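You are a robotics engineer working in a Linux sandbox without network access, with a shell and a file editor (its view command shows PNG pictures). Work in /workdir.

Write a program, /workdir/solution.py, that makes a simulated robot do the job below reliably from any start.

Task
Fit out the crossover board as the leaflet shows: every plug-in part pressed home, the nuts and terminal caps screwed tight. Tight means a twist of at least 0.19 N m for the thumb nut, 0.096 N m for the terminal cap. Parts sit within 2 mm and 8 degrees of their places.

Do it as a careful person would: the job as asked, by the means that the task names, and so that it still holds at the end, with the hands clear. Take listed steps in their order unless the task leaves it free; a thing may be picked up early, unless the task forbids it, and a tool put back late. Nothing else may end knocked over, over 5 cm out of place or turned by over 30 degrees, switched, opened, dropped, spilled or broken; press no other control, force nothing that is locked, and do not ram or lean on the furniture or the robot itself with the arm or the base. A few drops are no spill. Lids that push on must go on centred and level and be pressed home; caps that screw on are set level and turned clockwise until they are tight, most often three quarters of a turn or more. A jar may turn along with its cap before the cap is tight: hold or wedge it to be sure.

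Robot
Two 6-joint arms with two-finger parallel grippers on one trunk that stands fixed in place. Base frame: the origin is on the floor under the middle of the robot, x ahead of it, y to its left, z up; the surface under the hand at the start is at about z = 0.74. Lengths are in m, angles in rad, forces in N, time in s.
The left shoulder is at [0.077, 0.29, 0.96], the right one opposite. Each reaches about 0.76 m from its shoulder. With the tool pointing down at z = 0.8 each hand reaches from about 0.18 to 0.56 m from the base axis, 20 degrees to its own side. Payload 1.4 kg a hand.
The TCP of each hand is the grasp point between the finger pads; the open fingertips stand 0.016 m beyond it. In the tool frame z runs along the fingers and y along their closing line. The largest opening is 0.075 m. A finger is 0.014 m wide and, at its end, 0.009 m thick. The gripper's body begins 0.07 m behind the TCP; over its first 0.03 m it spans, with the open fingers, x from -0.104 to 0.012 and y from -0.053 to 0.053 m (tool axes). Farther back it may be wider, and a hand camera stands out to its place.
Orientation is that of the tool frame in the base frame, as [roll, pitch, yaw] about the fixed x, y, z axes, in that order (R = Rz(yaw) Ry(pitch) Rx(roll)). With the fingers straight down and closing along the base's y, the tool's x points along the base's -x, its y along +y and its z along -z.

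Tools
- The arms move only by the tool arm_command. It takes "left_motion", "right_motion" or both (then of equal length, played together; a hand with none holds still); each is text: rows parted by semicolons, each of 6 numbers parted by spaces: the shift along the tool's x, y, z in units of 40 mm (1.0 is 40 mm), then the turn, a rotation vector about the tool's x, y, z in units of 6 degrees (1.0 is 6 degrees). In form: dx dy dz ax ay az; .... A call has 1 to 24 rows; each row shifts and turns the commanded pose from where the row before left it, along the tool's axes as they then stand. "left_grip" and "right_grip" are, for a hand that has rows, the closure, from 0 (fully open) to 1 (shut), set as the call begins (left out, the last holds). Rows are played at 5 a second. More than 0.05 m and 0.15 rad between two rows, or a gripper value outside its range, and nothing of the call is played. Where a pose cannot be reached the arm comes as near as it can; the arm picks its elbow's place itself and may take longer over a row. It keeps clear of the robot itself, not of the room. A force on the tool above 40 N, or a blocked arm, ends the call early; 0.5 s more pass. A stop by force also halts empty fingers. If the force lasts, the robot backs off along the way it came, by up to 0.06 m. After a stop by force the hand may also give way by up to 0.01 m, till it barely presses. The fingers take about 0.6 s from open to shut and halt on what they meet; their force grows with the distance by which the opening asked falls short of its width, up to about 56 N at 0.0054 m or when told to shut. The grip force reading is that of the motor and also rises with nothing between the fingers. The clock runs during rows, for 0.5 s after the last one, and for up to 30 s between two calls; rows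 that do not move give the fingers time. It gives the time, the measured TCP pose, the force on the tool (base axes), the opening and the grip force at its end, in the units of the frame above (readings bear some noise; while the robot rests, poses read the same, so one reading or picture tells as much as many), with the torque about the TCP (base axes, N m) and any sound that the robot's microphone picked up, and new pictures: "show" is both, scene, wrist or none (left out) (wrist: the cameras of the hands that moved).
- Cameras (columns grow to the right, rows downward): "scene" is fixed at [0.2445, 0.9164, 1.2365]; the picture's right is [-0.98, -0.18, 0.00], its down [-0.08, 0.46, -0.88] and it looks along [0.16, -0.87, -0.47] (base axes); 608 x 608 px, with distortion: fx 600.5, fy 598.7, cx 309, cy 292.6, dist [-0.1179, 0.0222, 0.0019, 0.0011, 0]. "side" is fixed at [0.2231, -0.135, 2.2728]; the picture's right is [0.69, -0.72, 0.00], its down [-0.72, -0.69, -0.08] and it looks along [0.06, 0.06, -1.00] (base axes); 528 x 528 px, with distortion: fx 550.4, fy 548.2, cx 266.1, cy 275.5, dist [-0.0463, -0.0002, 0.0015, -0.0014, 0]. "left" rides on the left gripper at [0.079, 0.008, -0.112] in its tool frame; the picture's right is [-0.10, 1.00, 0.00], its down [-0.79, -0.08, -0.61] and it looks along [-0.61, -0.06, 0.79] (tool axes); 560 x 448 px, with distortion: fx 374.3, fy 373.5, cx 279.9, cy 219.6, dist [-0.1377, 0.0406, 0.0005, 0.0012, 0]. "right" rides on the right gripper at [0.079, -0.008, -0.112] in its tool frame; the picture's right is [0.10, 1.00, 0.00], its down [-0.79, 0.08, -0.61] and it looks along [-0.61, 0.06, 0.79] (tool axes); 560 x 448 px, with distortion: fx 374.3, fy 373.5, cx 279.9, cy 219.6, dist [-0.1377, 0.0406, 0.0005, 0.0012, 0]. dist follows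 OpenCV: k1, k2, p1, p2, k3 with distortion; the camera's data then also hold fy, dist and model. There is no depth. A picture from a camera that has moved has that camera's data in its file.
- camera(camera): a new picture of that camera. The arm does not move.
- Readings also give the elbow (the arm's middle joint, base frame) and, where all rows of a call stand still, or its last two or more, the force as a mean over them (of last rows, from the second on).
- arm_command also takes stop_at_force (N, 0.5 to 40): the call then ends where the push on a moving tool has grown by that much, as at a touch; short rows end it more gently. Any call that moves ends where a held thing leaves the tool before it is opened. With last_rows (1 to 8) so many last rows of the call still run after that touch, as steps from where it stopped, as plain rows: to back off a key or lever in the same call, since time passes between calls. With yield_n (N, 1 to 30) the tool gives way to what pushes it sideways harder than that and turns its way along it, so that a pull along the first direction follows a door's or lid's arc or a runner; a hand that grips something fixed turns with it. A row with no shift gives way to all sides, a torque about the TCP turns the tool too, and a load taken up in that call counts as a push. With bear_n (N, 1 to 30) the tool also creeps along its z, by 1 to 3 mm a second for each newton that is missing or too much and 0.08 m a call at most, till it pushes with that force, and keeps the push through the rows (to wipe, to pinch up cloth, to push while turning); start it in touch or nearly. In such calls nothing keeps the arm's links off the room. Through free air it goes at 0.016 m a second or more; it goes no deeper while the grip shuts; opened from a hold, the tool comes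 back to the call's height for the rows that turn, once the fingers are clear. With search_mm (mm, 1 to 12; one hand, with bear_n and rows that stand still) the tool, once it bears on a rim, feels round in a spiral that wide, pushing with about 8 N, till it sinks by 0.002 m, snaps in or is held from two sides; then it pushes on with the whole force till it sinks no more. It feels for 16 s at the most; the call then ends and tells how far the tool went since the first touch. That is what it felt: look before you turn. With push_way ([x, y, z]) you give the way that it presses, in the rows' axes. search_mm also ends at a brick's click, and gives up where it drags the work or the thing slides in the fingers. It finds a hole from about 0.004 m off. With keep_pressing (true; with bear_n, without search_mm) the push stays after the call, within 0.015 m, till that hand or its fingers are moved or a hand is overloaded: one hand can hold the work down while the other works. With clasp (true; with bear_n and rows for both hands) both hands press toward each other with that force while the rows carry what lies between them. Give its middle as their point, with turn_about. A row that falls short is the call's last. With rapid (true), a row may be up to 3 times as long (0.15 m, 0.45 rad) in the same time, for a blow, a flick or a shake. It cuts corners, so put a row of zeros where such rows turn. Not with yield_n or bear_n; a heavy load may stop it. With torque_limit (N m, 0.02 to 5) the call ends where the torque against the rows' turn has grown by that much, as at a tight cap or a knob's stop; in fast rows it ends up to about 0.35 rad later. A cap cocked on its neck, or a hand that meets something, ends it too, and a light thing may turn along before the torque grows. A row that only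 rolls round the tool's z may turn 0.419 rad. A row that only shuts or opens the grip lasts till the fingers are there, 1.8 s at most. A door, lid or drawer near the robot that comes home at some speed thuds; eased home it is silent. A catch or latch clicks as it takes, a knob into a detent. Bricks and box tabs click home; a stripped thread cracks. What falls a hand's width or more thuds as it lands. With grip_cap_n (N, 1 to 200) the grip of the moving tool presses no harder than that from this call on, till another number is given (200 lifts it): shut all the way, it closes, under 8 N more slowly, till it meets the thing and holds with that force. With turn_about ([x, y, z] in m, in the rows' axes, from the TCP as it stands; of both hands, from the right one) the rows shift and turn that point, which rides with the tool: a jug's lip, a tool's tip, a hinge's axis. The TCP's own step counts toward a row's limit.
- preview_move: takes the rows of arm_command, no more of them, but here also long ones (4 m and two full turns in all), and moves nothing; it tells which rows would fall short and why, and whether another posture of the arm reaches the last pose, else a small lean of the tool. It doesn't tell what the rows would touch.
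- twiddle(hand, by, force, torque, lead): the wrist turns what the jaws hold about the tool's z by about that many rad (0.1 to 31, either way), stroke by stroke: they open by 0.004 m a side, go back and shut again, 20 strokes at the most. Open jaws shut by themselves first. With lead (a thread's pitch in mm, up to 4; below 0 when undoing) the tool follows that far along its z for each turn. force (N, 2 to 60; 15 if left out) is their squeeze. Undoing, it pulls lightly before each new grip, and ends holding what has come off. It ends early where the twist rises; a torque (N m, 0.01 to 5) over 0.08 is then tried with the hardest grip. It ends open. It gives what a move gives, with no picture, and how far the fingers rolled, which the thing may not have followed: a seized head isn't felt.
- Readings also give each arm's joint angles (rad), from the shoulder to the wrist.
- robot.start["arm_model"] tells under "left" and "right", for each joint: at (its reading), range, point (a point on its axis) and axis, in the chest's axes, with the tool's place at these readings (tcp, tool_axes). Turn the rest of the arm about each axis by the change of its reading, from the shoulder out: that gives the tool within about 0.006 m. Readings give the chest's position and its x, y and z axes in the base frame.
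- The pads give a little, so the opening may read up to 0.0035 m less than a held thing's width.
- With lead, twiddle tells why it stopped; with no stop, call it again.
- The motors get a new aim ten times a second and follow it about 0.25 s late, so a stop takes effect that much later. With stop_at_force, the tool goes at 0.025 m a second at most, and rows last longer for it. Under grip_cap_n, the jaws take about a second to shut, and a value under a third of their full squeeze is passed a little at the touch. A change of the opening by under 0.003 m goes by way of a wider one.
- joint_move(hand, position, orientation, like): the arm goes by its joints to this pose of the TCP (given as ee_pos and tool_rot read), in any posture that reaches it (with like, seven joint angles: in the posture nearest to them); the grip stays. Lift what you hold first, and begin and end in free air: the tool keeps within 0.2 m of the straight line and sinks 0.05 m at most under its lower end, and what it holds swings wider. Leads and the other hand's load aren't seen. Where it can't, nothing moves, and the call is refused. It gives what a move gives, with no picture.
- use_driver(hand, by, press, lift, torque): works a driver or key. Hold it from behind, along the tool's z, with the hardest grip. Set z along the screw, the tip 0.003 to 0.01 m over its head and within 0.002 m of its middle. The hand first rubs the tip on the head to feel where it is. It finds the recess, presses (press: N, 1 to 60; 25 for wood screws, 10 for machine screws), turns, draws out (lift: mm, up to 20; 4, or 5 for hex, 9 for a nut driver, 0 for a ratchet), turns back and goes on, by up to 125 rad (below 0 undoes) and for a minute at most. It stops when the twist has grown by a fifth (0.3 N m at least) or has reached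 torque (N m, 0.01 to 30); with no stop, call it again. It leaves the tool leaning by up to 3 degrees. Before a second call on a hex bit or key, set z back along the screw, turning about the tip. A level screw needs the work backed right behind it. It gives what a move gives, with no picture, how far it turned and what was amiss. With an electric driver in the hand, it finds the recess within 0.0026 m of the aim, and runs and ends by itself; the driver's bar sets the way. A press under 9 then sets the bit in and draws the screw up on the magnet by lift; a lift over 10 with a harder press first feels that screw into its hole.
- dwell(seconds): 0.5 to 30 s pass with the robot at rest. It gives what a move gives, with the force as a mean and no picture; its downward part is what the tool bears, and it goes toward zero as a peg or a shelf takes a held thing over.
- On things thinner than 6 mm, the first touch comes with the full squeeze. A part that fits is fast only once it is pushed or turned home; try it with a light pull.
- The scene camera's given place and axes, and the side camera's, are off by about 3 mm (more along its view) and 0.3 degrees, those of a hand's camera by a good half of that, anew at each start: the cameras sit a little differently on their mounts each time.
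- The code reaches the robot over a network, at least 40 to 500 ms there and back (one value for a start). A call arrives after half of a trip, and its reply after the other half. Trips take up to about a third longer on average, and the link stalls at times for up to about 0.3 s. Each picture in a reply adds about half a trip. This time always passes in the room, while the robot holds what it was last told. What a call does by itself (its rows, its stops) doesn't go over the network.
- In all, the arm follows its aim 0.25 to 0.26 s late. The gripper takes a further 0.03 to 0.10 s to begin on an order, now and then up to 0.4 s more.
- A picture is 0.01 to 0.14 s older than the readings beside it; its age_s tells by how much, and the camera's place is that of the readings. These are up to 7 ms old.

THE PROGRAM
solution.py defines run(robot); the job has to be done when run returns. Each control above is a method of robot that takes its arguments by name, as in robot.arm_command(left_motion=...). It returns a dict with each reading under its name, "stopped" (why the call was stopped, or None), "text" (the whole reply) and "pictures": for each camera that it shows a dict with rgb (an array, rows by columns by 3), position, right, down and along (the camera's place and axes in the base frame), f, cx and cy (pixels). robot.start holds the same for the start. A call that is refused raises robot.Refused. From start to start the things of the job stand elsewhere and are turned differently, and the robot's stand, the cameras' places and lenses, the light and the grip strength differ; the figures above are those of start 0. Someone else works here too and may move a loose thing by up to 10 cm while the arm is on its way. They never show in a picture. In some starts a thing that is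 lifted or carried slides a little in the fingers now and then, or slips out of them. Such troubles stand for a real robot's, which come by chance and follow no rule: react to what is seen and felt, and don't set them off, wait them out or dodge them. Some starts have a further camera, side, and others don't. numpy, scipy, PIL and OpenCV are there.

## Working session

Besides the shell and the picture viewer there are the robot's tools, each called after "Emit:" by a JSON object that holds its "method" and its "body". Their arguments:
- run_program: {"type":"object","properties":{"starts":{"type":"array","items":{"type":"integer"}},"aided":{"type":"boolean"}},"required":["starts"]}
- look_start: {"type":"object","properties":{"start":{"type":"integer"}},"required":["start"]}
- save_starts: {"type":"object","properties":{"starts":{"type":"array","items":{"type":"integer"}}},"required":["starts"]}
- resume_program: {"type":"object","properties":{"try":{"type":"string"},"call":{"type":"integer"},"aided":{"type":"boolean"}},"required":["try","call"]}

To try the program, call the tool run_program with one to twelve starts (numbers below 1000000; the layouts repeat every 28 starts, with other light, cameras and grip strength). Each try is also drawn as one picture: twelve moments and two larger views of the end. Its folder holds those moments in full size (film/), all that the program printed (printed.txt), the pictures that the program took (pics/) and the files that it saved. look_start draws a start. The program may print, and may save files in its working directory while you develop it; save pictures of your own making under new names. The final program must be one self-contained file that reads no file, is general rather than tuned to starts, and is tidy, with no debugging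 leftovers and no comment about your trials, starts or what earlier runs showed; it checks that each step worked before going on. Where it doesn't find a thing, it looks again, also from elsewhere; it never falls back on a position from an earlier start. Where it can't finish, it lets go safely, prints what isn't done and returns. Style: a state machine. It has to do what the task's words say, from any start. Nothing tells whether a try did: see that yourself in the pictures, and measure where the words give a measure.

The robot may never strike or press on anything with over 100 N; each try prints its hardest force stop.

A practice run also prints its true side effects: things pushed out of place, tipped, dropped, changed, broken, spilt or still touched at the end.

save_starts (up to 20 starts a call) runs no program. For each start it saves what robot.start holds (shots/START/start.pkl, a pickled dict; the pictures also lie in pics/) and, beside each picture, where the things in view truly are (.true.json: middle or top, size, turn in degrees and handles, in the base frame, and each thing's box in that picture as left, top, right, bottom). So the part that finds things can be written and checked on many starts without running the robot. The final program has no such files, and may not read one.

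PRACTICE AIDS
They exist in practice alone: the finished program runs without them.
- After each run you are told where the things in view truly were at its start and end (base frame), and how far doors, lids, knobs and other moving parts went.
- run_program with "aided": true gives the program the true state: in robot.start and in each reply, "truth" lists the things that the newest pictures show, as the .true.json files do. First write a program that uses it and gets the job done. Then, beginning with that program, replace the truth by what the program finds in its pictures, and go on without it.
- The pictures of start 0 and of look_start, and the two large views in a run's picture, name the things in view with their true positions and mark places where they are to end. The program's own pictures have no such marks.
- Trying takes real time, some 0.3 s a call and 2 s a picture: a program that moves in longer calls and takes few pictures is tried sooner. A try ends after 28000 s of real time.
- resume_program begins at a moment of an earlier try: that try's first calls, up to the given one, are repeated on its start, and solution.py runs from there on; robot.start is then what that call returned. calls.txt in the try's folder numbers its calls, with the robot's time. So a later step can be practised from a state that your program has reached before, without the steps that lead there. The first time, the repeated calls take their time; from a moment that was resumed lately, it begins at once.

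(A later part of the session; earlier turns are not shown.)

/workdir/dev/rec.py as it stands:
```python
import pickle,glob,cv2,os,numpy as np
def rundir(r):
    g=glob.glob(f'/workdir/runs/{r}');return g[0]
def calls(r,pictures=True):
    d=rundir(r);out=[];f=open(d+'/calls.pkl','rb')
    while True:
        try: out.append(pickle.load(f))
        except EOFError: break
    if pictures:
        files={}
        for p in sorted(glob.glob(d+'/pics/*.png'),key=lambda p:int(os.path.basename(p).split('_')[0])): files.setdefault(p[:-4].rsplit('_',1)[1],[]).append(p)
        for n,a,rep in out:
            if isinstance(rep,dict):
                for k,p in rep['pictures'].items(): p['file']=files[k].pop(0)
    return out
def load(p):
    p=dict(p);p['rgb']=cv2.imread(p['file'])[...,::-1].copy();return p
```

```bash
cd /workdir; cat src/f_fit.py src/f_paint.py src/e_hand.py
```

```text
from e_hand import *
from functools import lru_cache


# ------------------------------------------------- fitting things to pictures

def match_edges(view, strokes, seen, radius):
    """For each stroke in sight: its index, a point on it, its normal, and the place and strength of the nearest edge."""
    index = np.flatnonzero(seen.sum(1) >= 3)
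    uv = view.project(strokes[index])
    across = normals(uv)
    offsets = np.arange(-radius - 1.5, radius + 1.6, 0.5)
    p = profiles(view.light, uv, across, seen[index], offsets)
    offset, height = peaks(np.sqrt(norm(p[:, 4:] - p[:, :-4])), offsets[2:-2], 1 / (1 + 0.6 * (offsets[2:-2] / radius) ** 2))
    rows = np.arange(len(index))
    middle = np.round((seen[index] * np.arange(seen.shape[1])).sum(1) / seen[index].sum(1)).astype(int)
    return index, middle, across[rows, middle], (uv[rows, middle] * across[rows, middle]).sum(-1) + offset, height ** 2


def fit_edges(views, outline, first, spread, radii, growth=0.0, start=np.zeros(6)):
    """Move a thing from the pose first until its outline lies on the views' edges.

    outline(view, pose) gives strokes in the thing's frame and which of their points are in sight; the rows of
    spread are the twists by which first may be off, start tells how much of each to begin with, and growth is the
    share by which the size may be off. Returns the pose, the share of the outline that found an edge, and the
    information matrix."""
    def placed(states):
        poses = first @ twist(states[..., :6] @ spread)
        poses[..., :3, :3] *= 1 + growth * states[..., 6:, None]
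        return poses

    steps = np.vstack([np.zeros(7), 1e-3 * np.eye(7)])
    state, support, matrix = np.append(start, 0), 0.0, np.eye(7)
    for radius in radii:
        matches = []
        for view in views:
            strokes, seen = outline(view, first @ twist(state[:6] @ spread))
            if np.any(seen.sum(1) >= 3):
                index, middle, across, target, strength = match_edges(view, apply(placed(state), strokes), seen, radius)
                matches.append((view, strokes[index, middle], across, target, np.clip(strength / 0.05 - 0.3, 0, 1)))
        if not matches:
            return first, 0.0, np.linalg.inv(spread.T @ spread)
        trust = np.concatenate([match[-1] for match in matches])
        for width in np.geomspace(radius / 1.5, max(radius / 5, 0.6), 3):
            poses = placed(state + steps)
            error = np.hstack([(view.project(apply(poses, points)) * across).sum(-1) - target
                               for view, points, across, target, _ in matches])
            J = (error[1:] - error[0]).T / 1e-3
            weight = trust / (1 + (error[0] / width) ** 2) ** 2 / 0.6 ** 2
            matrix = J.T @ (J * weight[:, None]) + np.eye(7)
            change = -np.linalg.solve(matrix, J.T @ (weight * error[0]) + state)
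            state = state + change
        support = np.sum(trust / (1 + ((error[0] + J @ change) / 0.9) ** 2)) / (len(trust) + 2)
    return first @ twist(state[:6] @ spread), support, np.linalg.inv(spread) @ matrix[:6, :6] @ np.linalg.inv(spread).T


def fit_seat(view, side, opening):
    """The pose of a hand's camera in the tool frame and its information, from the open fingers in its picture."""
    strokes = apply(inv(MOUNT[side]), hand_outline(side, opening))
    seen = np.ones(strokes.shape[:2], bool)
    fits = [fit_edges([view], lambda *_: (strokes, seen), view.pose @ shift([0, *step]), np.diag(SEAT_SPREAD),
                      (12, 8, 5, 3, 2)) for step in ((0, 0), (2, -2.5), (-2, 2.5))]
    pose, support, information = max(fits, key=lambda fit: fit[1])
    return MOUNT[side] @ inv(pose) @ view.pose, support, information


@lru_cache(None)
def body_edges(kind):
    """Strokes along a part's edges, with the normals of the two faces that meet there."""
    half, edges = kind.half, []
    if kind is CAN:
        for radius, z, *slopes in CAN_RINGS:
            edges += [(arc, *(np.cos(slope * DEG) * unit(arc * [1, 1, 0]) + np.sin(slope * DEG) * EZ for slope in slopes))
                      for arc in arcs([0, 0, z], radius, 12)]
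    elif kind.round:
        for z in kind.flank:
            edges += [(arc, np.sign(z) * EZ + 0 * arc, unit(arc * [1, 1, 0])) for arc in arcs([0, 0, z], half[0], 12)]
    else:
        for axis, b, c in np.array([(EX, EY, EZ), (EY, EZ, EX), (EZ, EX, EY)]):
            for m, n in ((b, c), (b, -c), (-b, c), (-b, -c)):
                for end in (-1, 1):
                    line = stroke(m + n + 0.08 * end * axis, m + n + 0.82 * end * axis) * half
                    edges.append((line, m + 0 * line, n + 0 * line))
    return [np.array(column) for column in zip(*edges)]


def part_outline(kind, eye):
    """Strokes along the edges of a part, and which of their points face the eye; eyes may be stacked."""
    strokes, m, n = body_edges(kind)
    way = unit(eye[..., None, None, :] - strokes)
    a, b = (way * m).sum(-1, keepdims=True), (way * n).sum(-1, keepdims=True)
    facing = np.maximum(a, b)[..., 0] > 0.04
    outward = unit(np.where(a * b < 0, np.abs(b) * m + np.abs(a) * n, m + n))
    strokes = strokes + kind.bevel * (outward - m - n) * ((m * n).sum(-1, keepdims=True) < 0.5)
    if kind.round and kind.half[2] > 8:
        radius, distance = kind.half[0], np.hypot(eye[..., 0], eye[..., 1])[..., None]
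        angle = np.arctan2(eye[..., 1], eye[..., 0])[..., None] + np.arccos(radius / np.maximum(distance, radius)) * [1, 1, -1, -1]
        heights = np.outer([1, -1, 1, -1], np.linspace(0.08, 0.82, 6)) * kind.half[2]
        flanks = np.stack(np.broadcast_arrays(radius * np.cos(angle)[..., None], radius * np.sin(angle)[..., None], heights), -1)
        strokes = np.concatenate([strokes, flanks], -3)
        facing = np.concatenate([facing, np.broadcast_to((distance > 2 * radius)[..., None], flanks.shape[:-1])], -2)
    return strokes, facing


def fit_part(kind, views, first, spread, solids=(), radii=(5, 3, 2), start=np.zeros(6)):
    def outline(view, pose):
        strokes, seen = part_outline(kind, apply(inv(pose), view.eye))
        points = apply(pose, strokes)
        uv = view.project(points)
        seen = seen & (norm(uv[:, 0] - uv[:, -1]) > 3)[:, None]
        seen[seen] = view.in_sight(points[seen], solids)
        return strokes, seen

    return fit_edges(views, outline, first, spread, radii, 0.025, start)


def refit(kind, view, pose, spread, solids=()):
    """Fit a part to one view, and its support; the poorer that is, the more often the fit begins anew from farther off."""
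    def merit(fit):
        off = np.linalg.solve(spread.T, untwist(inv(pose) @ fit[0]))
        return fit[1] - 0.025 * min(norm(off), 5)

    best = fit_part(kind, [view], pose, spread, solids, (8, 5, 3, 2))
    for k, start in enumerate(np.random.default_rng(0).normal(0, 1, (24, 6))):
        if best[1] > 0.82 - 0.015 * k:
            break
        fit = fit_part(kind, [view], pose, spread, solids, (8, 5, 3, 2)[k % 2:], start * (0.6 + 0.1 * k))
        best = max(best, fit, key=merit)
    return best[:2]


def pin_strokes(kind):
    top = -kind.half[2]
    return np.array([stroke([0, y, top - 1.5], [0, y, top - PIN_LENGTH + 1]) for y in (kind.pitch / 2, -kind.pitch / 2)])


def pin_evidence(kind, views, poses, solids=()):
    """For each pose, how well the views bear out pins where that pose puts them; below zero speaks against it."""
    offsets = np.arange(-4, 4.1, 0.5)
    total = np.zeros(len(poses))
    for view in views:
        points = apply(poses, pin_strokes(kind).reshape(-1, 3)).reshape(len(poses), 2, -1, 3)
        seen = view.in_sight(points, solids)
        for k, pose in enumerate(poses):
            seen[k] &= ~Solid(pose, kind.half, kind.round).hides(view.eye, points[k], 0.4)
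        points, seen = points.reshape(-1, 6, 3), seen.reshape(-1, 6)
        uv = view.project(points)
        across = normals(uv) * max(view.scale(points[0, 0]) / 2, 0.8)
        p = profiles(view.light.mean(-1), uv, across, seen, offsets)
        rest = np.abs(p - np.linspace(p[:, :2].mean(1), p[:, -2:].mean(1), len(offsets), axis=1))
        ridge = np.sqrt(np.mean(rest[:, 4:-4] ** 2, 1)) - 0.4 * np.abs(p[:, :2].mean(1) - p[:, -2:].mean(1))
        weight = seen.mean(1) * np.clip(norm(uv[:, 0] - uv[:, -1]) / 6, 0, 1)
        total += (weight * np.clip(ridge / 0.04 - 1, -1, 2)).reshape(-1, 2).sum(1)
    return total


def roll_evidence(view, pose, rolls):
    """For each roll of the can, how well a view from below shows the grey tips of its pins before its blue bottom;
    None if the view shows the lid instead."""
    step, eye = 0.25, apply(inv(pose), view.eye) + CAN.half[2] * EZ
    grid = square_grid(14, step, -CAN.half[2]).reshape(113, 113, 3)
    face = norm(grid[..., :2]) < 10
    face[face] = view.in_sight(apply(pose, grid[face]))
    blue = sample(view.light[..., 2] - view.light[..., 0], view.project(apply(pose, grid))) * face
    if face.sum() > 1500 and np.median(blue[face]) < 0.2:
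        return None
    around = cv2.morphologyEx(blue, cv2.MORPH_CLOSE, cv2.getStructuringElement(cv2.MORPH_ELLIPSE, (25, 25)))
    grey = cv2.GaussianBlur((around - blue) / np.maximum(around, 0.25) * face, (0, 0), 0.6 / step)
    tips = np.outer(np.linspace(0.55, 0.9, 4) * PIN_LENGTH / eye[2], eye[:2])
    moves = square_grid(1.5, step)[:, None, None, :2]
    rows = CAN.pitch / 2 * rolls[:, None, :2, 1]
    first, second = (sample(grey, 56 + (tips + moves + side * rows) / step).mean(-1) for side in (1, -1))
    return (np.sqrt(first * second) - 0.02 * norm(moves[..., 0, :]) ** 2).max(0)


def edge_maps(view, middle, zoom, size):
    """How strong an edge of each of eight directions is near each pixel of a scaled square of the picture."""
    span = int(size / zoom) + 1
    patch = cv2.resize(cv2.getRectSubPix(view.rgb, (span, span), tuple(middle)), (size, size), interpolation=cv2.INTER_AREA)
    light = cv2.GaussianBlur(np.log(patch.astype(np.float32) + 25), (0, 0), 0.8)
    gx, gy = (cv2.Sobel(light, cv2.CV_32F, *order, scale=0.25) for order in ((1, 0), (0, 1)))
    strength = [norm(gx * np.float32(np.cos(a)) + gy * np.float32(np.sin(a))) for a in np.arange(8) * np.pi / 8]
    maps = [np.maximum(strength[k] - 1.5 * strength[k - 4] - 0.012, 0) for k in range(8)]
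    return np.array([cv2.GaussianBlur(cv2.dilate(m / (m + 0.05), np.ones((3, 3))), (0, 0), 1.0) for m in maps]), size / span


def outline_scores(kind, views, poses, moves, solids, grain=1.6):
    """How well the part's outline meets edges in the views, for each of the poses shifted by each of the moves.

    The pictures are looked at with grain pixels to the mm at most."""
    centre = poses[:, :3, 3].mean(0)
    total, weights = np.zeros((len(poses), len(moves))), np.full(len(poses), 1e-6)
    for view in views:
        strokes, facing = part_outline(kind, apply(inv(poses), view.eye[None])[:, 0])
        points = apply(poses, strokes[:, :, [1, 4]].reshape(len(poses), -1, 3)).reshape(len(poses), -1, 2, 3)
        uv, middle, scale = view.project(points), view.project(centre), view.scale(centre)
        along = uv[:, :, 1] - uv[:, :, 0]
        weight = (facing[:, :, [1, 4]] & view.sees(uv)) * np.minimum(norm(along) / scale, 6)[..., None]
        for solid in solids:
            if solid.distance(centre) < 50:
                weight[weight > 0] *= ~solid.hides(view.eye, points[weight > 0], -2.5)
        if not weight.any() or middle[0] < -200:
            continue
        direction = np.round(np.arctan2(along[..., 0], -along[..., 1]) / (np.pi / 8)).astype(int) % 8
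        steps, zoom = view.project(centre + moves) - middle, min(grain / scale, 1)
        size = 2 * int(zoom * (1.3 * scale * (norm(kind.half) + 10) + np.abs(steps).max())) + 1
        maps, zoom = edge_maps(view, middle, zoom, size)
        cells, steps = np.round(zoom * (uv - middle)).astype(int) + size // 2, np.round(zoom * steps).astype(int) @ [1, size]
        index = ((direction[..., None] * size + cells[..., 1]) * size + cells[..., 0]).reshape(len(poses), -1)
        weight = weight.reshape(len(poses), -1).astype(np.float32)
        steps, back = np.unique(steps, return_inverse=True)
        for k in range(len(poses)):
            used = weight[k] > 0
            total[k] += (maps.take(index[k, used] + steps[:, None], mode='clip') @ weight[k, used])[back]
        weights += weight.sum(1)
    return total / (weights + 0.15 * np.median(weights))[:, None]


def leaning_poses(kind, centre):
    """Turns in all directions, as far as the body's outline tells them apart."""
    steps = np.arange(-110 * (kind is CAN), 110)
    axes = turn(2, steps * np.pi * (3 - np.sqrt(5))) @ turn(1, np.arccos((steps + 0.5) / 110))
    rolls = turn(2, np.zeros(1) if kind.round else np.arange(0, 180, 13.9) * DEG)
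    return shift(centre) @ (axes[:, None] @ rolls).reshape(-1, 4, 4)


def resting_poses(kind, x, y, level):
    """The ways in which a part can rest on a level surface, as far as its body's outline tells them apart."""
    sides = [turn(1, np.pi / 2)] + [turn(0, np.pi / 2)] * (not kind.round) + [turn(1, -np.pi / 2), turn(1, np.pi)] * (kind is CAN)
    poses = []
    for side in sides + [np.eye(4)]:
        yaws = np.zeros(1) if kind.round and abs(side[2, 2]) > 0.9 else np.arange(0, 180, 7.5) * DEG
        poses += list(shift([x, y, level + np.abs(side[2, :3]) @ kind.half]) @ turn(2, yaws) @ side)
    return np.array(poses)


def spread_along(axes, shifts, turns):
    """A spread in mm and degrees along the columns of axes, which are given in the thing's frame."""
    return np.kron(np.eye(2), axes[:3, :3].T) * np.concatenate([shifts, np.multiply(turns, DEG)])[:, None]


def best_few(poses, moves, scores, count):
    chosen = np.argsort(-scores.max(1))[:count]
    return shift(moves[scores[chosen].argmax(1)]) @ poses[chosen]


def square_grid(reach, step, heights=(0,)):
    line = np.arange(-round(reach / step), round(reach / step) + 1) * step
    return np.stack(np.meshgrid(line, line, heights), -1).reshape(-1, 3).astype(float)


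def pin_variants(kind, pose):
    """The poses that give a part's body the same outline."""
    if kind.round:
        return np.concatenate([pose @ turn(0, flip) @ turn(2, np.arange(0, 180, 4) * DEG) for flip in (0, np.pi)])
    return pose @ turn(0, np.arange(0, 360, 90 if kind.size[1] == kind.size[2] else 180) * DEG)
from f_fit import *


# ------------------------------------------------- telling things by their colour

HUES = {'red': (1, 9, 0.4), 'orange': (21.5, 4.5, 0.55), 'brass': (39.5, 4, 0.5), 'yellow': (47, 5, 0.6),
        'green': (139, 20, 0.3), 'blue': (225, 12, 0.42), 'purple': (268, 16, 0.3)}
COLOURS = list(HUES) + ['white', 'grey', 'black']


def ramp(value, low, high):
    return np.clip((value - low) / (high - low), 0, 1)


@lru_cache(5)
def tones(view):
    """Pictures of hue, saturation and value (the table's is one), of neutrality, of detail and of the light around."""
    pixels = view.rgb[::5, ::5][view.free[::5, ::5] > 0].astype(np.float32)
    plain = pixels[(np.ptp(pixels, axis=1) < 0.2 * pixels.max(1)) & (pixels.max(1) > 80) & (pixels.max(1) < 252)]
    table = np.median(plain, 0) if len(plain) > 300 else np.float32([170] * 3)
    hsv = cv2.cvtColor(cv2.GaussianBlur(view.rgb.astype(np.float32), (0, 0), 0.7) / table, cv2.COLOR_RGB2HSV)
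    neutral = ramp(hsv[..., 1] * np.minimum(hsv[..., 2] / 0.4, 1), 0.24, 0.14)
    fine = np.log(hsv[..., 2] + 0.1)
    detail = np.abs(fine - cv2.GaussianBlur(fine, (0, 0), 2)) * cv2.erode(neutral * view.free, np.ones((5, 5)))
    around = np.where((view.free > 0) & (neutral > 0.5), 100 * hsv[..., 2], 95)[::4, ::4].clip(65, 255).astype(np.uint8)
    return hsv, neutral, cv2.GaussianBlur(detail, (0, 0), 2), cv2.medianBlur(around, 25)


def paint(view, points):
    """How much each of the points looks like each of the colours."""
    hsv, neutral, detail, around = tones(view)
    uv = view.project(points)
    hue, strength, value = np.moveaxis(sample(hsv, uv, cv2.INTER_NEAREST), -1, 0)
    relative = 100 * value / np.maximum(sample(around, uv / 4), 1)
    neutral, detail = sample(neutral, uv), sample(detail, uv)
    shares = [ramp(np.abs(wrap(hue - middle, 360)), 1.4 * width, 0.7 * width) * ramp(strength, least - 0.12, least)
              * ramp(value, 0.12, 0.25) for middle, width, least in HUES.values()]
    shares += [neutral * ramp(relative, 1.05, 1.22), neutral * ramp(detail, 0.008, 0.025) * ramp(value, 0.3, 0.5),
               neutral * ramp(value, 0.65, 0.5) * ramp(relative, 0.8, 0.6)]
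    return np.stack(shares, -1)


def colour_maps(views, grid, solids):
    """How much of each colour the views show at each point of the grid, and how well they show the point at all."""
    total, weights = np.zeros(grid.shape[:-1] + (len(COLOURS),), np.float32), np.zeros(grid.shape[:-1], np.float32)
    for view in views:
        way = view.eye - grid
        weight = ramp(way[..., 2] / norm(way), 0.55, 0.8) * ramp(norm(way), 520, 300) * view.sees(view.project(grid))
        for solid in solids:
            near = (weight > 0) & np.all(np.abs(grid - solid.centre)[..., :2] < solid.extent[:2] + 3 * solid.extent[2] + 12, -1)
            weight[near] *= ~solid.hides(view.eye, grid[near], 2.5)
        seen = weight > 0
        if seen.any():
            total[seen] += weight[seen, None] * paint(view, grid[seen])
            weights += weight
    return total, weights


def colour_spots(kind, total, weights, grid, count):
    """The middles of the patches that have the part's colour and about its size, and how clear they are."""
    radius = kind.half[1:].mean() if kind.pitch else kind.half[0]
    amount, weight = (cv2.GaussianBlur(image, (0, 0), 0.5 * radius / (grid[1, 0, 0] - grid[0, 0, 0]))
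                      for image in (total[..., COLOURS.index(kind.colour)].copy(), weights))
    share, spots = amount / (weight + 0.15) * (weights > 0.05), []
    while share.max() > 0.25 and len(spots) < count:
        spots.append((grid.reshape(-1, 3)[np.argmax(share)], share.max()))
        share[norm(grid - spots[-1][0]) < 1.8 * radius] = 0
    return spots


def likeness(kind, pose, views, solids=()):
    """How much more of the part's colour there is on its body than around it."""
    corners = part_outline(kind, np.zeros(3))[0][:, 2]
    inside, outside = [], []
    for view in views:
        uv = view.project(apply(pose, corners))
        if np.any(uv < -900):
            continue
        hull, middle = cv2.convexHull(uv.astype(np.float32))[:, 0], uv.mean(0)
        rim = (hull + np.linspace(0, 0.75, 4)[:, None, None] * (np.roll(hull, 1, 0) - hull)).reshape(-1, 2) - middle
        rings = ([0.3 * rim, 0.55 * rim, 0.8 * rim], [rim + 4 * view.scale(pose[:3, 3]) * unit(rim)])
        for shares, ring in zip((inside, outside), rings):
            points = view.eye + view.rays(middle + np.vstack(ring)) * (norm(view.eye - pose[:3, 3]) - 5)
            points = points[view.in_sight(points, solids)]
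            shares += list(paint(view, points)[:, COLOURS.index(kind.colour)])
    return np.sum(inside) / (len(inside) + 10) - 0.7 * np.sum(outside) / (len(outside) + 10)
from d_calib import *


# ----------------------------------------------------------------- the hand
# Tool frame, with a finger's y counted outwards from its pad. A finger looks like a wedge whose web sweeps back,
# and needs the room of a stack of blocks.

OPEN = 75.0
FINGER_Z = np.array([-68, -52, -40, -20, -12, 0, 8, 14, 16.0])
FINGER_BACK = np.array([-100, -90, -59, -38, -30.5, -19.5, -12, -7, -6])
FINGER_INNER = np.array([4.5, 4.5, 3.6, 1.7, 1.2, 0.45, 0.1, 0.4, 0.9])
FINGER_OUTER = np.array([25, 24.8, 19.9, 11.5, 8.2, 5.5, 4.6, 3, 1.7])
FINGER_FRONT, FINGER_TIP = 6.0, 16.0
HAND_BODY = [block((-104, 9), (-45, 45), (-98, -61)), block((-76, -12), (-32, 32), (-200, -98), True)]
HAND_CAMERA = block((0, 104), (-24, 24), (-142, -100))
FINGER_BLOCKS = [block((-7, 7), (0, 9), (-14, 16)), block((-29.5, 7), (0.3, 9), (-14, 3.5)), block((-7, 7), (0, 12), (-14, -11.3)),
                 block((-54, 7), (1.3, 18), (-34, -14)), block((-97, 7), (3, 25), (-62, -34)),
                 Solid(shift([-8.6, 2.5, 6.2]) @ turn(1, 42 * DEG), [3.8, 2.5, 7.5])]
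FINGER_POINTS = np.array([(x, y, z) for xs, ys, z in [
    ((-7, 0, 7), (0, 9), 16), ((-7, 7), (0, 9), 10), ((-11.5,), (0, 4.5), 8.5), ((7, -14, -22, -29.5), (0.3, 9), 3.5), ((7, -29.5), (0.3, 9), -4),
    ((7, -7), (12,), -11.3), ((7, -5, -17, -29), (18,), -14), ((7,), (0,), -14), ((-41, -54), (1.3, 9.5, 18), -14),
    ((7, -54), (1.3, 18), -24), ((7, -20, -47), (25,), -34), ((-68, -82, -97), (3, 14, 25), -34), ((7, -97), (3, 25), -50)]
    for x in xs for y in ys], float)
BODY_BALLS = np.array([(x, y, -80, 21) for x in (-88, -60, -32, -6) for y in (-32, 0, 32)]
                      + [(-44, 0, -122, 34), (25, 0, -122, 12), (52, 0, -122, 14), (79, 0, -124, 23)], float)


def hand_balls(opening):
    """The hand as balls: rows of x, y, z and radius."""
    finger = np.c_[FINGER_POINTS + [0, opening / 2, 0], np.zeros(len(FINGER_POINTS))]
    return np.vstack([finger, finger * [1, -1, 1, 1], BODY_BALLS])


def wedge_distance(points, opening):
    x, z, out = points[..., 0], points[..., 2], np.abs(points[..., 1]) - opening / 2
    return np.max([x - FINGER_FRONT, 0.7 * (np.interp(z, FINGER_Z, FINGER_BACK) - x), z - FINGER_TIP, FINGER_Z[0] - z,
                   -out, 0.93 * (out - np.interp(z, FINGER_Z, FINGER_OUTER))], 0)


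def hand_distance(points, opening):
    folded = np.stack([points[..., 0], np.abs(points[..., 1]) - opening / 2, points[..., 2]], -1)
    return np.min([solid.distance(folded) for solid in FINGER_BLOCKS]
                  + [solid.distance(points) for solid in HAND_BODY + [HAND_CAMERA]], 0)


class Hand:
    """A hand at some pose, as a thing that hides others."""

    def __init__(self, pose, opening):
        self.pose, self.opening = pose, opening

    def hides(self, eye, points, margin=0.0):
        back = inv(self.pose)
        eye, points = apply(back, eye), apply(back, points)
        steps = np.cumsum(np.geomspace(1, 6, 45))
        along = np.minimum(steps, norm(eye - points)[..., None] - 30)
        way = points[..., None, :] + unit(eye - points)[..., None, :] * along[..., None]
        hidden = np.any(wedge_distance(way, self.opening + 2) < margin + 0.6, -1)
        return hidden | np.any([solid.hides(eye, points, margin) for solid in HAND_BODY], 0)


def hand_mask(view, mount, opening):
    """Which pixels of a hand's camera look past that hand."""
    rings = [[(x, opening / 2 + y, z) for x in (FINGER_FRONT, back) for y in (0, outer)]
             for z, back, outer in zip(FINGER_Z, FINGER_BACK, FINGER_OUTER)]
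    pieces = [np.array(a + b) * [1, sign, 1] for a, b in zip(rings, rings[1:]) for sign in (1, -1)]
    pieces += [np.array([(x, y + step, z) for x in (7, -60) for step in (0, 15) for z in (-62, -95)], float)
               for y in range(-45, 45, 15)]
    covered = np.zeros(view.rgb.shape[:2], np.uint8)
    for piece in pieces:
        uv = view.pixels(apply(inv(mount), piece))
        cv2.fillConvexPoly(covered, cv2.convexHull(uv[uv[:, 0] > -900].round().astype(np.int32)), 1)
    return 1 - cv2.dilate(covered, cv2.getStructuringElement(cv2.MORPH_ELLIPSE, (9, 9)))


def hand_outline(side, opening):
    """Strokes along the open hand's outline, as its own camera sees it."""
    strokes = []
    for sign in (1, -1):
        outer = np.c_[np.full(len(FINGER_Z), FINGER_FRONT), sign * (opening / 2 + FINGER_OUTER), FINGER_Z]
        inner = np.c_[FINGER_BACK, sign * (opening / 2 + FINGER_INNER), FINGER_Z]
        strokes += [stroke(line[k], line[k + 1], 8)[1:-1] for line, first in ((outer, 1), (inner, 3))
                    for k in range(first, 7)]
        strokes.append(stroke(*[[FINGER_FRONT, sign * (opening / 2 + y), 15.9] for y in (0.9, 1.7)]))
    mirror = [1, 1 if side == 'left' else -1, 1]
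    ledges = [((6, 8, -63.05), (6, 14, -63.05)), ((6, 15, -63.05), (6, 21, -63.05)), ((3, -4, -72.1), (3, -16, -72.1))]
    return np.array(strokes + [stroke(a, b) * mirror for a, b in ledges])
```

```bash
cd /workdir; cat dev/trace.py dev/harness.py dev/t96.py dev/fv.py dev/state.py dev/ed.py dev/fake.py
```

```text
def _wrap(cls, name, after=None, before=None):
    old = getattr(cls, name)
    def new(self, *a, **k):
        note = before(self, *a, **k) if before else None
        out = old(self, *a, **k)
        if after: after(self, out, note, *a, **k)
        return out
    setattr(cls, name, new)
def _at(m): return f'#{m.robot.count}'
def _r(x, n=1): return np.round(np.array(x, float), n).tolist()
def _step(j, state):
    log(f'{_at(j.rig)} t{getattr(j.rig, "clock", 0):.0f} cpu{time.process_time():.0f} {state.name}', j.place.kind.name if j.place and state.name in ('LOCATE', 'TIGHTEN', 'SEARCH') else '') if state.name != 'CHOOSE' else 0
_wrap(Job, 'step', before=_step)
def _call(m, out, note, *a, **k):
    m.clock = out['clock']; m.reply = out
    x = [l.strip() for l in out['text'].splitlines() if 'heard' in l or 'out of reach' in l]
    if x or (out['stopped'] and 'torque grew' not in out['stopped']): log('   ', _at(m), x, out['stopped'] or '')
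_wrap(Rig, 'call', _call)
_wrap(Looker, 'take_stock', lambda m, o, n, area, v: log('    stock', len(v), [(p.kind.name[:6], _r(p.pose[:2, 3], 0), _r(p.score)) for p in m.loose() if np.all((p.pose[:2, 3] > area[0]) & (p.pose[:2, 3] < area[1]))]))
_wrap(Looker, 'measure', lambda m, o, n, p, v, l: log('    measure', p.kind.name, len(v), o, _r(p.pose[:3, 3]), 'up', _r(p.pose[2, :3], 2), 'score', _r(p.score - 1, 2), 'rough' * bool(p.rough), 'pins' * bool(p.pins_known)))
_refit, _RIG, _FITS = refit, [], open('fits.pkl', 'wb')
_wrap(Rig, '__init__', lambda m, *a: _RIG.append(m))
def refit(kind, view, pose, spread, solids=()):
    o = _refit(kind, view, pose, spread, solids); m = _RIG[0]; arm = m.holder
    log('    refit', _at(m), _r(o[1], 2), _r(show(inv(pose) @ o[0])))
    base = m.calibration.arms['base']
    T = sorted([t for t in m.robot.last.get('truth') or [] if t['name'] == kind.name], key=lambda t: norm(apply(base, 1000 * np.array(t['centre'])) - pose[:3, 3]))
    pickle.dump(dict(n=m.robot.count, kind=kind.name, seq=getattr(view, 'seq', None), lens=dict(f=view.focal[0], fy=view.focal[1], cx=view.centre[0], cy=view.centre[1], dist=view.dist), view=view.pose, free=np.packbits(view.free), hands=[(h.pose, h.opening) for h in view.hands], prior=pose, spread=spread, post=o[0], support=o[1], tool=arm and arm.pose, own=bool(arm) and norm(view.eye - (arm.pose @ arm.mount)[:3, 3]) < 3, truth=T[0] if T else None, base=base, solids=[(s.pose, s.half, s.round) for s in solids]), _FITS); _FITS.flush()
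    return o
_roll = roll_evidence
def roll_evidence(view, pose, rolls):
    o = _roll(view, pose, rolls)
    log('      roll', None if o is None else (_r(o.max(), 2), np.argmax(o) / 2, _true(_RIG[0], CAN, pose @ rolls[np.argmax(o)])))
    return o
_wrap(Handler, 'pick_up', before=lambda m, arm, p, g: log('    pick', arm.side, 'closing', _r(g[:3, 1], 2), 'z', _r(g[:3, 2], 2), 'at', _r(g[:3, 3]), 'down', _r((p.pose @ g)[2, 2], 2)))
_wrap(Handler, 'take', lambda m, o, n, arm, p, w, *a: log('    took', _at(m), arm.side, _r(w), _r(arm.opening)))
_wrap(Handler, 'hand_over', before=lambda m, arm, g: log('    pass', 'closing', _r(g[:3, 1], 2), 'z', _r(g[:3, 2], 2), 'at', _r(g[:3, 3])))
_wrap(Handler, 'examine', lambda m, o, n, arm: log('    examined', _r(show(inv(n) @ arm.load.in_hand))), lambda m, arm: arm.load.in_hand)
_wrap(Handler, 'lay_aside', lambda m, o, n, *a: log('    laid', _r(n.pose[:3, 3])), lambda m, arm, pl: arm.load)
def _settle(m, o, n, arm, pose):
    if norm(o) > 1.5: log('    settle', _at(m), _r(o))
_wrap(Rig, 'settle', _settle)
def _true(m, kind, pose):
    T = m.robot.last.get('truth') or []
    base = m.calibration.arms['base']
    middle = apply(pose, np.array([0, 0, -4.0 * bool(kind.pitch)]))
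    T = [(apply(base, 1000 * np.array(t['centre'])) - middle, t) for t in T if t['name'] == kind.name]
    if not T: return ''
    d, t = min(T, key=lambda e: norm(e[0]))
    yaw = wrap(t['yaw'] + np.arctan2(base[1, 0], base[0, 0]) / DEG - np.arctan2(pose[1, 1], pose[0, 1]) / DEG, 180)
    return f"TRUE {_r(d)} yaw {yaw:.0f} tilt {t['tilt']} vs {np.arccos(np.clip(pose[2, 2], -1, 1)) / DEG:.0f}"
def _td(m, o, n, arm, pose, spot, *a):
    off, z = m.offset(arm, pose); log('    touch', _at(m), 'aim', _r(spot * [1, 1, 57.3]), 'got', _r(off * [1, 1, 57.3]), 'z', _r(z), _true(m, arm.load.kind, arm.pose @ arm.load.in_hand))
def _ch(m, o, n, arm, view, *a):
    log('      hold', _true(m, arm.load.kind, arm.pose @ arm.load.in_hand))
_wrap(Handler, 'check_hold', _ch, lambda m, arm, *a: arm.load.in_hand)
def _vw(m, o, n, arm, picture): o.seq = picture.get('seq')
_wrap(Rig, 'view', _vw)
_wrap(Rig, 'anchor', before=lambda m, arm: arm.adrift and log('    anchor', _at(m), arm.side, _r(arm.slack * 1e3, 0)))
def _rp(m, o, n, paths, *a, **k):
    for arm, path in paths.items():
        miss = norm((forward(arm.joints) - forward(path[-1]))[:3, 3])
        if miss > 6: log('    short', _at(m), arm.side, _r(miss), _r(arm.slack * 1e3, 0))
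_wrap(Mover, 'run_paths', _rp)
_wrap(Fitter, 'touch_down', _td)
def _ph(m, o, n, arm, pose):
    off, z = m.offset(arm, pose); log('      press', o, _r(off * [1, 1, 57.3]), 'z', _r(z), _true(m, arm.load.kind, arm.pose @ arm.load.in_hand))
_wrap(Fitter, 'press_home', _ph)
def _lg(m, arm):
    pl = min(PLACES, key=lambda p: norm(p.pose[:3, 3] - (arm.pose @ arm.load.in_hand)[:3, 3]))
    log('    release', arm.side, 'off', _r((arm.pose @ arm.load.in_hand)[:3, 3] - pl.pose[:3, 3]), 'tool x', _r(arm.pose[:3, 0], 2), 'z', _r(arm.pose[:3, 2], 2))
_wrap(Handler, 'let_go', before=_lg)
def _sw(m, o, n, arm, pose, grasp, a, b, **k):
    if o['stopped'] or (b < a and (k.get('push') or k.get('speed'))): log('    swing', _at(m), arm.side, _r((a - b) / DEG), 'got', _r(m.swung(arm, pose, grasp) / DEG), 'z', _r(pose[2, 3]), 'tilt', _r(grasp[2, 2], 2), 'op', _r(arm.opening), 'stopped' * bool(o['stopped']))
_wrap(Fitter, 'swing', _sw)
def _wr(m, o, n, arm, pose, grasp, span, torque): log('      wrench', _at(m), o, _r(torque, 2), 'F', _r(arm.squeeze))
_wrap(Fitter, 'wrench', _wr)
def _seen(m, o, n, part, views):
    solids = BOARD + m.things(part)
    pose, s, _ = fit_part(part.kind, views, part.pose, spread_along(np.eye(4), [1, 1, 3], [1, 1, 2]), solids)
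    log('    seen', part.kind.name[:6], o, len(views), _r(s, 2), _r(likeness(part.kind, pose, views, solids), 2), _r(pose[:3, 3] - part.pose[:3, 3]), 'h', _r(part.pose[2, 3] - part.place.pose[2, 3]), _true(m, part.kind, part.pose))
_wrap(Looker, 'is_seated', _seen)
def _hover(m, o, n, arm, view, solids): m.learned = o
_wrap(Rig, 'learn', _hover)
_wrap(Fitter, 'find_way_in', before=lambda m, arm, place, pose: log('    hover', arm.side, 'learned', m.learned, 'trim', _r(show(arm.trim)), 'tool z', _r(arm.pose[:3, 2], 2)))
def show(T): v = untwist(T); return np.r_[v[:3], v[3:] / DEG]
_print = print
def print(*a): log('!!!', *a); _print(*a)
def run(robot):
    job = Job(Recorder(robot))
    try: job.run()
    except Exception: log(traceback.format_exc()); _print('CRASH')
    import resource; log('end', job.rig.robot.count, job.rig.clock, time.process_time(), resource.getrusage(resource.RUSAGE_SELF).ru_maxrss // 1024, 'MB')
import pickle
import time
import traceback
import sys
import numpy as np
np.set_printoptions(precision=2, suppress=True, linewidth=200)
LOGF = [None]


def log(*a):
    if LOGF[0] is None:
        LOGF[0] = open('log.txt', 'w')
    LOGF[0].write(' '.join(map(str, a)) + '\n'); LOGF[0].flush()


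class Recorder:
    """Passes calls on to the robot and records them (pictures lie in pics/)."""

    def __init__(self, robot):
        self._robot = robot
        self.start = robot.start
        self.Refused = robot.Refused
        self.count = 0
        self.last = robot.start
        self._file = open('calls.pkl', 'wb')
        self._save('start', {}, robot.start)

    def _save(self, name, args, reply):
        if isinstance(reply, dict):
            reply = dict(reply)
            reply['pictures'] = {k: {a: b for a, b in p.items() if a != 'rgb'} for k, p in reply.get('pictures', {}).items()}
        pickle.dump((name, args, reply), self._file)
        self._file.flush()

    def __getattr__(self, name):
        def call(**args):
            try:
                reply = getattr(self._robot, name)(**args)
            except self._robot.Refused as e:
                self._save(name, args, 'REFUSED ' + str(e))
                log('REFUSED', name, e)
                raise
            self.count += 1
            for side, picture in reply.get('pictures', {}).items(): picture['seq'] = (self.count, side)
            self.last = reply
            self._save(name, args, reply)
            return reply
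        return call
import sys;sys.path[:0]=['/workdir/dev','/workdir/src']
from fv import *
def true_pose(h):
    """True pose given the pad constraint: turn the prior about the tool's y."""
    t=h['truth'];P=h['post'];base=h['base'];T=h['tool']
    rel=inv(T)@P
    k=np.argmax(np.abs(rel[1,:3]))
    if not h['kind'].round:
        y=np.eye(3)[k]*np.sign(rel[1,k]);r=Rotation.from_rotvec(np.cross(rel[:3,:3]@y,EY)).as_matrix();rel=rel.copy();rel[:3,:3]=r@rel[:3,:3]
    A=np.arange(-40,40,0.25)*DEG
    Q=T@shift(rel[:3,3])@turn(1,A)@shift(-rel[:3,3])@rel
    tilt=np.arccos(np.clip(Q[:,2,2],-1,1))/DEG
    yaw=wrap(t['yaw']+np.arctan2(base[1,0],base[0,0])/DEG-np.arctan2(Q[:,1,1],Q[:,0,1])/DEG,180)*np.hypot(Q[:,1,1],Q[:,0,1])*(not h['kind'].round)
    e=(tilt-t['tilt'])**2+yaw**2+0.01*(A/DEG)**2
    i=np.argmin(e);Q=Q[i].copy();sig=(A[e<e[i]+2]/DEG);
    Q[:3,3]=apply(base,1000*np.array(t['centre']))+Q[:3,2]*4*bool(h['kind'].pitch)
    return Q,np.sqrt(e[i]),np.ptp(sig)
def rel(h,P,Q):
    """Q against P in the tool's axes: shift and turn."""
    R=h['tool'][:3,:3].T
    return np.r_[R@(Q-P)[:3,3],R@Rotation.from_matrix(Q[:3,:3]@P[:3,:3].T).as_rotvec()/DEG]
if __name__=='__main__':
  for run in sys.argv[1:]:
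    for h in fits(run):
        if h['own'] and h['truth'] and h['kind'].pitch and not h['kind'].round:
            Q,e,w=true_pose(h);a,b=rel(h,Q,h['prior']),rel(h,Q,h['post']);I=inv(h['tool'])@Q
            k=np.argmax(np.abs(I[1,:3]));j=(k+1)%3
            print(run[9:],h['n'],h['seq'][1][0],h['kind'].name[:4],'%.2f'%h['support'],'prior',a[[0,2,4]],'post',b[[0,2,4]],'true',I[[0,2],3],'%.0f'%(np.arctan2(I[0,j],I[2,j])/DEG),'e%.0f w%.0f'%(e,w))
import sys;sys.path[:0]=['/workdir/dev','/workdir/src']
from hold import *
def fits(run):
    C=[c for c in calls(run) if isinstance(c[2],dict)];f=open(f'/workdir/runs/{run}/fits.pkl','rb');out=[]
    while True:
        try: h=pickle.load(f)
        except EOFError: break
        h['kind']=NAMED[h['kind']];h['run']=run
        if h['seq']: h['pic']=C[h['seq'][0]][2]['pictures'][h['seq'][1]];out.append(h)
    return out
def fview(h):
    p=load(h['pic']);v=View(p,h['view']);v.free=np.unpackbits(h['free']).reshape(v.rgb.shape[:2]);v.hands=[Hand(*x) for x in h['hands']];return v
if __name__=='__main__':
    ims=[]
    for h in fits(sys.argv[1]):
        if int(sys.argv[2])<=h['n']<=int(sys.argv[3]):
            v=fview(h);im=crop(v,h['post'][:3,3],h['kind'],[h['prior'],h['post']],half=28)
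            if 'g' in sys.argv[4:]: im=(255*(im/255)**0.5).astype(np.uint8)
            cv2.putText(im,f"#{h['n']} {h['support']:.2f}",(3,14),0,0.5,(0,255,255),1);ims.append(im)
    sheet(ims[:15],'/workdir/dev/t.png',5)
"""Replay a run and pickle the rig's state (at calls, or on entering methods) so it can be loaded under the current sources."""
import sys,pickle,io,copy,numpy as np
sys.path[:0]=['/workdir/dev','/workdir/src']
def save(run,uptos,methods=()):
    import replay as RP
    def prepare(S,R):
        def hook(cls,name,always):
            old=getattr(cls,name)
            def new(self,*a,**k):
                if always or R.n in uptos: dump(self,R.n,name*always,a if always else ())
                return old(self,*a,**k)
            setattr(cls,name,new)
        hook(S.Rig,'call',False);hook(S.Mover,'picture',False)
        for name in methods: hook(S.Fitter,name,True)
    def dump(m,n,name,a):
        d={k:v for k,v in m.__dict__.items() if k not in('robot','reply')};d['args']=a
        pickle.dump(d,open(f'/tmp/state_{run.split("_")[0]}_{run.split("start")[1]}_{n}{name}.pkl','wb'));print('saved',n,name,flush=True)
    RP.replay(run,max(uptos),prepare=prepare)
def load(run,n):
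    import n_main as N, replay as RP,os
    class U(pickle.Unpickler):
        def find_class(s,mod,name): return getattr(N,name) if mod=='sol' else super().find_class(mod,name)
    f=f'/tmp/state_{run.split("_")[0]}_{run.split("start")[1]}_{n}.pkl'
    d=U(open(f if os.path.exists(f) else f'/tmp/state_{run[:3]}_{n}.pkl','rb')).load()
    m=N.Fitter.__new__(N.Fitter);m.__dict__.update(d);m.robot=RP.Replay(run) if os.path.exists(f'/workdir/runs/{run}/pics') else None
    def fix(x):
        if isinstance(x,N.Place): return next(q for q in N.PLACES if (q.x,q.y,q.z)==(x.x,x.y,x.z))
        if isinstance(x,N.Kind): return next(k for k in N.KINDS if k.name==x.name)
        if isinstance(x,N.Part): x.kind=fix(x.kind);x.place=fix(x.place)
        return x
    for p in m.parts+m.spares: fix(p)
    c=m.calibration
    if 'foot' not in c.arms['left']:
        old=N.inv(c.arms['base']);c.state=np.zeros(64);c.state[:2]=(old[:2,3]-c.USUAL[:2])/70;c.arms=c.unpack(c.state);c.fit(8)
    m.args=[fix(a) for a in d.get('args',())]
    return m
if __name__=='__main__': save(sys.argv[1],[int(a) for a in sys.argv[2:] if a.isdigit()],[a for a in sys.argv[2:] if not a.isdigit()])
def sub(f,a,b,n=1):
    f='/workdir/'+(f if '/' in f else 'src/'+f)
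    s=open(f).read(); assert s.count(a)==n,(f,a,s.count(a))
    open(f,'w').write(s.replace(a,b))
def between(f,a,b,new):
    f='/workdir/'+(f if '/' in f else 'src/'+f)
    s=open(f).read(); i=s.index(a); j=s.index(b,i+1) if b else len(s)
    open(f,'w').write(s[:i]+new+s[j:])
import sys;sys.path.insert(0,'/workdir/src')
from j_grasp import *
import pickle,time,json
np.set_printoptions(precision=2,suppress=True,linewidth=200)
class Fake:
    def __init__(s,n): s.start=pickle.load(open(f'/workdir/shots/{n}/start.pkl','rb'))
KINDS={p.kind.name:p.kind for p in PLACES}
def setboard(m,B):
    c=m.calibration;c.state[:3]=(np.array(B)-c.USUAL[:3])/c.SPREAD[:3];c.arms=c.unpack(c.state)
```

```bash
cd /workdir; cat dev/replay.py dev/build.py; ls runs/031_start11; sed -n 1,60p runs/031_start11/log.txt | cut -c1-220
```

```text
import sys,os,importlib.util,tempfile
sys.path.insert(0,'/workdir/dev')
from rec import calls,load
import numpy as np
class Done(BaseException): pass
class Replay:
    class Refused(Exception): pass
    def __init__(s,run,upto=None):
        s.C=calls(run);s.n=0;s.upto=upto or len(s.C)-1;s.start=s.full(0)
    def full(s,n):
        r=dict(s.C[n][2]);r['pictures']={k:load(p) for k,p in r['pictures'].items()};return r
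    def __getattr__(s,name):
        def call(**a):
            if s.n>=s.upto: raise Done()
            s.n+=1
            if s.C[s.n][0]!=name: print('DIVERGED at',s.n,s.C[s.n][0],name);raise Done()
            if isinstance(s.C[s.n][2],str): raise s.Refused(s.C[s.n][2])
            return s.full(s.n)
        return call
def module(path):
    spec=importlib.util.spec_from_file_location('sol',path);S=importlib.util.module_from_spec(spec);sys.modules['sol']=S;spec.loader.exec_module(S);return S
def replay(run,upto=None,path=None,prepare=None):
    """Returns the module, the rig, and the views (call number, side, view)."""
    d=f'/workdir/runs/{run}';S=module(path or d+'/solution.py');R=Replay(run,upto);rigs=[];views=[]
    init,view=S.Rig.__init__,S.Rig.view
    def init2(self,*a): rigs.append(self);init(self,*a)
    def view2(self,arm,p): v=view(self,arm,p);v.file=p['file'];views.append((R.n,arm.side,v));return v
    S.Rig.__init__,S.Rig.view=init2,view2
    if prepare: prepare(S,R)
    here=os.getcwd();os.makedirs('/tmp/replay',exist_ok=True);os.chdir('/tmp/replay')
    try: S.run(R)
    except Done: pass
    os.chdir(here);return S,rigs[0],views
import sys,re,glob,os
os.chdir('/workdir')
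files=sorted(glob.glob('src/[a-z]_*.py'))
args=sys.argv[1:]
upto=[a for a in args if len(a)==1]
if upto: files=[f for f in files if f[4]<=upto[0]]
extra=[a for a in args if len(a)>1]
parts=[];imports=[]
head=open('src/head.txt').read() if os.path.exists('src/head.txt') else ''
for f in files+extra:
    body=[]
    for line in open(f).read().splitlines():
        if re.match(r'from ([a-z]_\w+|harness) import \*',line): continue
        if re.match(r'(import|from) ',line):
            if line not in imports: imports.append(line)
            continue
        body.append(line)
    parts.append('\n'.join(body).strip('\n'))
std=[l for l in imports if not re.search('numpy|cv2|scipy',l)];ext=[l for l in imports if l not in std]
key=lambda l:(l.startswith('from'),l)
open('solution.py','w').write(head+'\n'.join(sorted(std,key=key))+'\n\n'+'\n'.join(sorted(ext,key=key))+'\n\n'+'\n\n\n'.join(parts)+'\n')
compile(open('solution.py').read(),'solution.py','exec')
print(len(open('solution.py').read().splitlines()),'lines')
calls.pkl
calls.txt
film
film.png
fits.pkl
log.txt
pics
printed.txt
solution.py
#0 t0 cpu0 FIND_BOARD 
#14 t27 cpu3 SURVEY 
    stock 38 [('small ', [125.0, -364.0], 2.5), ('tweete', [108.0, 247.0], 2.5), ('thumb ', [234.0, -204.0], 2.5), ('box ca', [191.0, 320.0], 2.5), ('thumb ', [-30.0, -232.0], 2.4), ('film c', [-39.0, 526.0], 2.3), ('lin
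#44 t98 cpu12 LOCATE large coil
    measure large coil 2 False [-50.9, -314.1, -3.1] up [0.0, -0.01, 1.0] score 1.23  
    measure large coil 3 False [-50.9, -314.1, -3.1] up [0.0, -0.01, 1.0] score 1.23  
#47 t114 cpu13 SEARCH large coil
    stock 6 [('thumb ', [24.0, -174.0], 2.5), ('thumb ', [-31.0, -231.0], 2.3), ('red te', [-98.0, -209.0], 2.2), ('large ', [-110.0, -346.0], 2.3), ('medium', [-20.0, -427.0], 2.2)]
#53 t128 cpu15 LOCATE large coil
    measure large coil 2 True [-108.9, -347.5, -3.9] up [-0.02, 0.0, 1.0] score 1.08  
#55 t134 cpu16 PICK 
    pick right closing [0.97, -0.26, -0.0] z [0.09, 0.33, -0.94] at [-1.0, -3.9, 11.0] down -0.94
    refit #57 0.79 [0.1, 1.0, 0.0, -0.0, -0.0, 0.0]
    took #62 right [56.0, 56.0] 54.6
    refit #63 0.74 [-0.1, -0.7, 0.5, -1.9, 0.5, 0.0]
      hold TRUE [0.3, 0.4, 0.4] yaw 64 tilt 1 vs 3
#63 t150 cpu16 DECIDE 
#63 t150 cpu16 FIT 
    refit #64 0.75 [-0.1, -0.1, 0.1, -0.8, 0.1, 0.0]
      hold TRUE [-0.2, 0.8, 0.7] yaw 64 tilt 2 vs 1
    hover right learned True trim [-1.6, -2.3, -0.3, 0.0, -0.0, 0.1] tool z [-0.12, 0.35, -0.93]
    touch #65 aim [0.0, 0.0, 0.0] got [-0.1, -1.3, -0.4] z 22.1 TRUE [-0.5, 0.2, 1.7] yaw 64 tilt 2 vs 1
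    touch #66 aim [-0.1, -1.3, -0.4] got [-0.6, -0.9, -0.3] z 5.3 TRUE [0.1, 1.2, 1.6] yaw 64 tilt 3 vs 0
    touch #67 aim [-0.6, -0.9, -0.3] got [-0.8, -0.9, -0.4] z -0.7 TRUE [0.4, 1.2, 1.6] yaw 64 tilt 2 vs 0
    release right off [-0.5, -0.8, -0.7] tool x [-0.23, 0.9, 0.38] z [-0.11, 0.37, -0.92]
    seen large  True 1 0.85 0.56 [-0.2, -0.5, 0.0] h 0.0 TRUE [-0.0, -1.1, -0.1] yaw 63 tilt 0 vs 0
#70 t169 cpu16 LOCATE medium coil
    measure medium coil 2 True [-21.3, -428.3, -7.2] up [0.01, -0.02, 1.0] score 1.16  
#72 t176 cpu17 PICK 
    pick right closing [0.97, -0.26, 0.0] z [0.0, 0.01, -1.0] at [-0.0, -0.2, 12.0] down -1.0
    refit #73 0.74 [0.8, -0.6, 0.1, -0.2, -0.0, -0.0]
    settle #77 [-1.2, 0.8, -0.6]
    settle #81 [-1.7, 0.9, -0.9]
    took #82 right [44.0, 44.0] 42.9
    refit #83 0.78 [0.0, -0.1, 0.6, -1.3, 0.4, 0.0]
      hold TRUE [-0.8, 1.4, 1.0] yaw 73 tilt 0 vs 3
#83 t193 cpu17 DECIDE 
#83 t193 cpu17 FIT 
    refit #85 0.81 [-0.1, 0.1, 0.1, 0.1, 0.3, 0.0]
      hold TRUE [-0.1, -0.7, 1.2] yaw 72 tilt 2 vs 0
    hover right learned True trim [-0.1, 0.3, 0.0, 0.0, -0.0, 0.0] tool z [0.03, -0.02, -1.0]
    touch #86 aim [0.0, 0.0, 0.0] got [0.3, -0.9, -0.0] z 19.4 TRUE [-0.2, -0.2, 1.5] yaw 73 tilt 2 vs 1
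    touch #87 aim [0.3, -0.9, -0.0] got [0.5, -0.9, -0.0] z 3.9 TRUE [0.9, -1.1, 1.0] yaw 72 tilt 2 vs 0
    touch #88 aim [0.5, -0.9, -0.0] got [-0.5, 0.1, -0.1] z -0.8 TRUE [-0.4, -0.6, 1.7] yaw 73 tilt 2 vs 0
    release right off [0.8, 0.6, -0.2] tool x [0.79, -0.61, 0.03] z [0.02, -0.02, -1.0]
    seen medium True 1 0.76 0.0 [0.6, 0.6, -0.0] h 0.0 TRUE [-0.2, -0.2, -0.1] yaw 72 tilt 0 vs 0
#91 t217 cpu18 LOCATE small coil
    measure small coil 2 True [128.3, -363.8, -10.1] up [-0.0, 0.01, 1.0] score 1.52 rough 
    measure small coil 3 True [127.2, -362.5, -6.0] up [-0.02, -0.01, 1.0] score 1.55  
#94 t225 cpu19 PICK 
    pick right closing [-0.71, -0.71, -0.0] z [0.01, -0.01, -1.0] at [-0.1, 0.1, 12.7] down -1.0
    refit #95 0.82 [2.4, -1.7, -0.2, 0.3, 0.1, -0.1]
    took #101 right [34.0, 34.0] 32.7
    refit #102 0.78 [-0.5, 0.8, -0.6, 1.7, 1.4, 0.0]
      hold TRUE [-2.3, 1.1, -0.8] yaw 13 tilt 0 vs 3
#102 t237 cpu19 DECIDE 
#102 t237 cpu19 FIT 
    refit #103 0.79 [-0.3, 0.3, -0.4, 0.4, 0.4, 0.0]
      hold TRUE [-1.0, -0.3, -1.2] yaw 13 tilt 3 vs 1
    hover right learned True trim [-0.5, 0.0, 0.1, 0.0, -0.0, -0.0] tool z [0.03, -0.04, -1.0]
```

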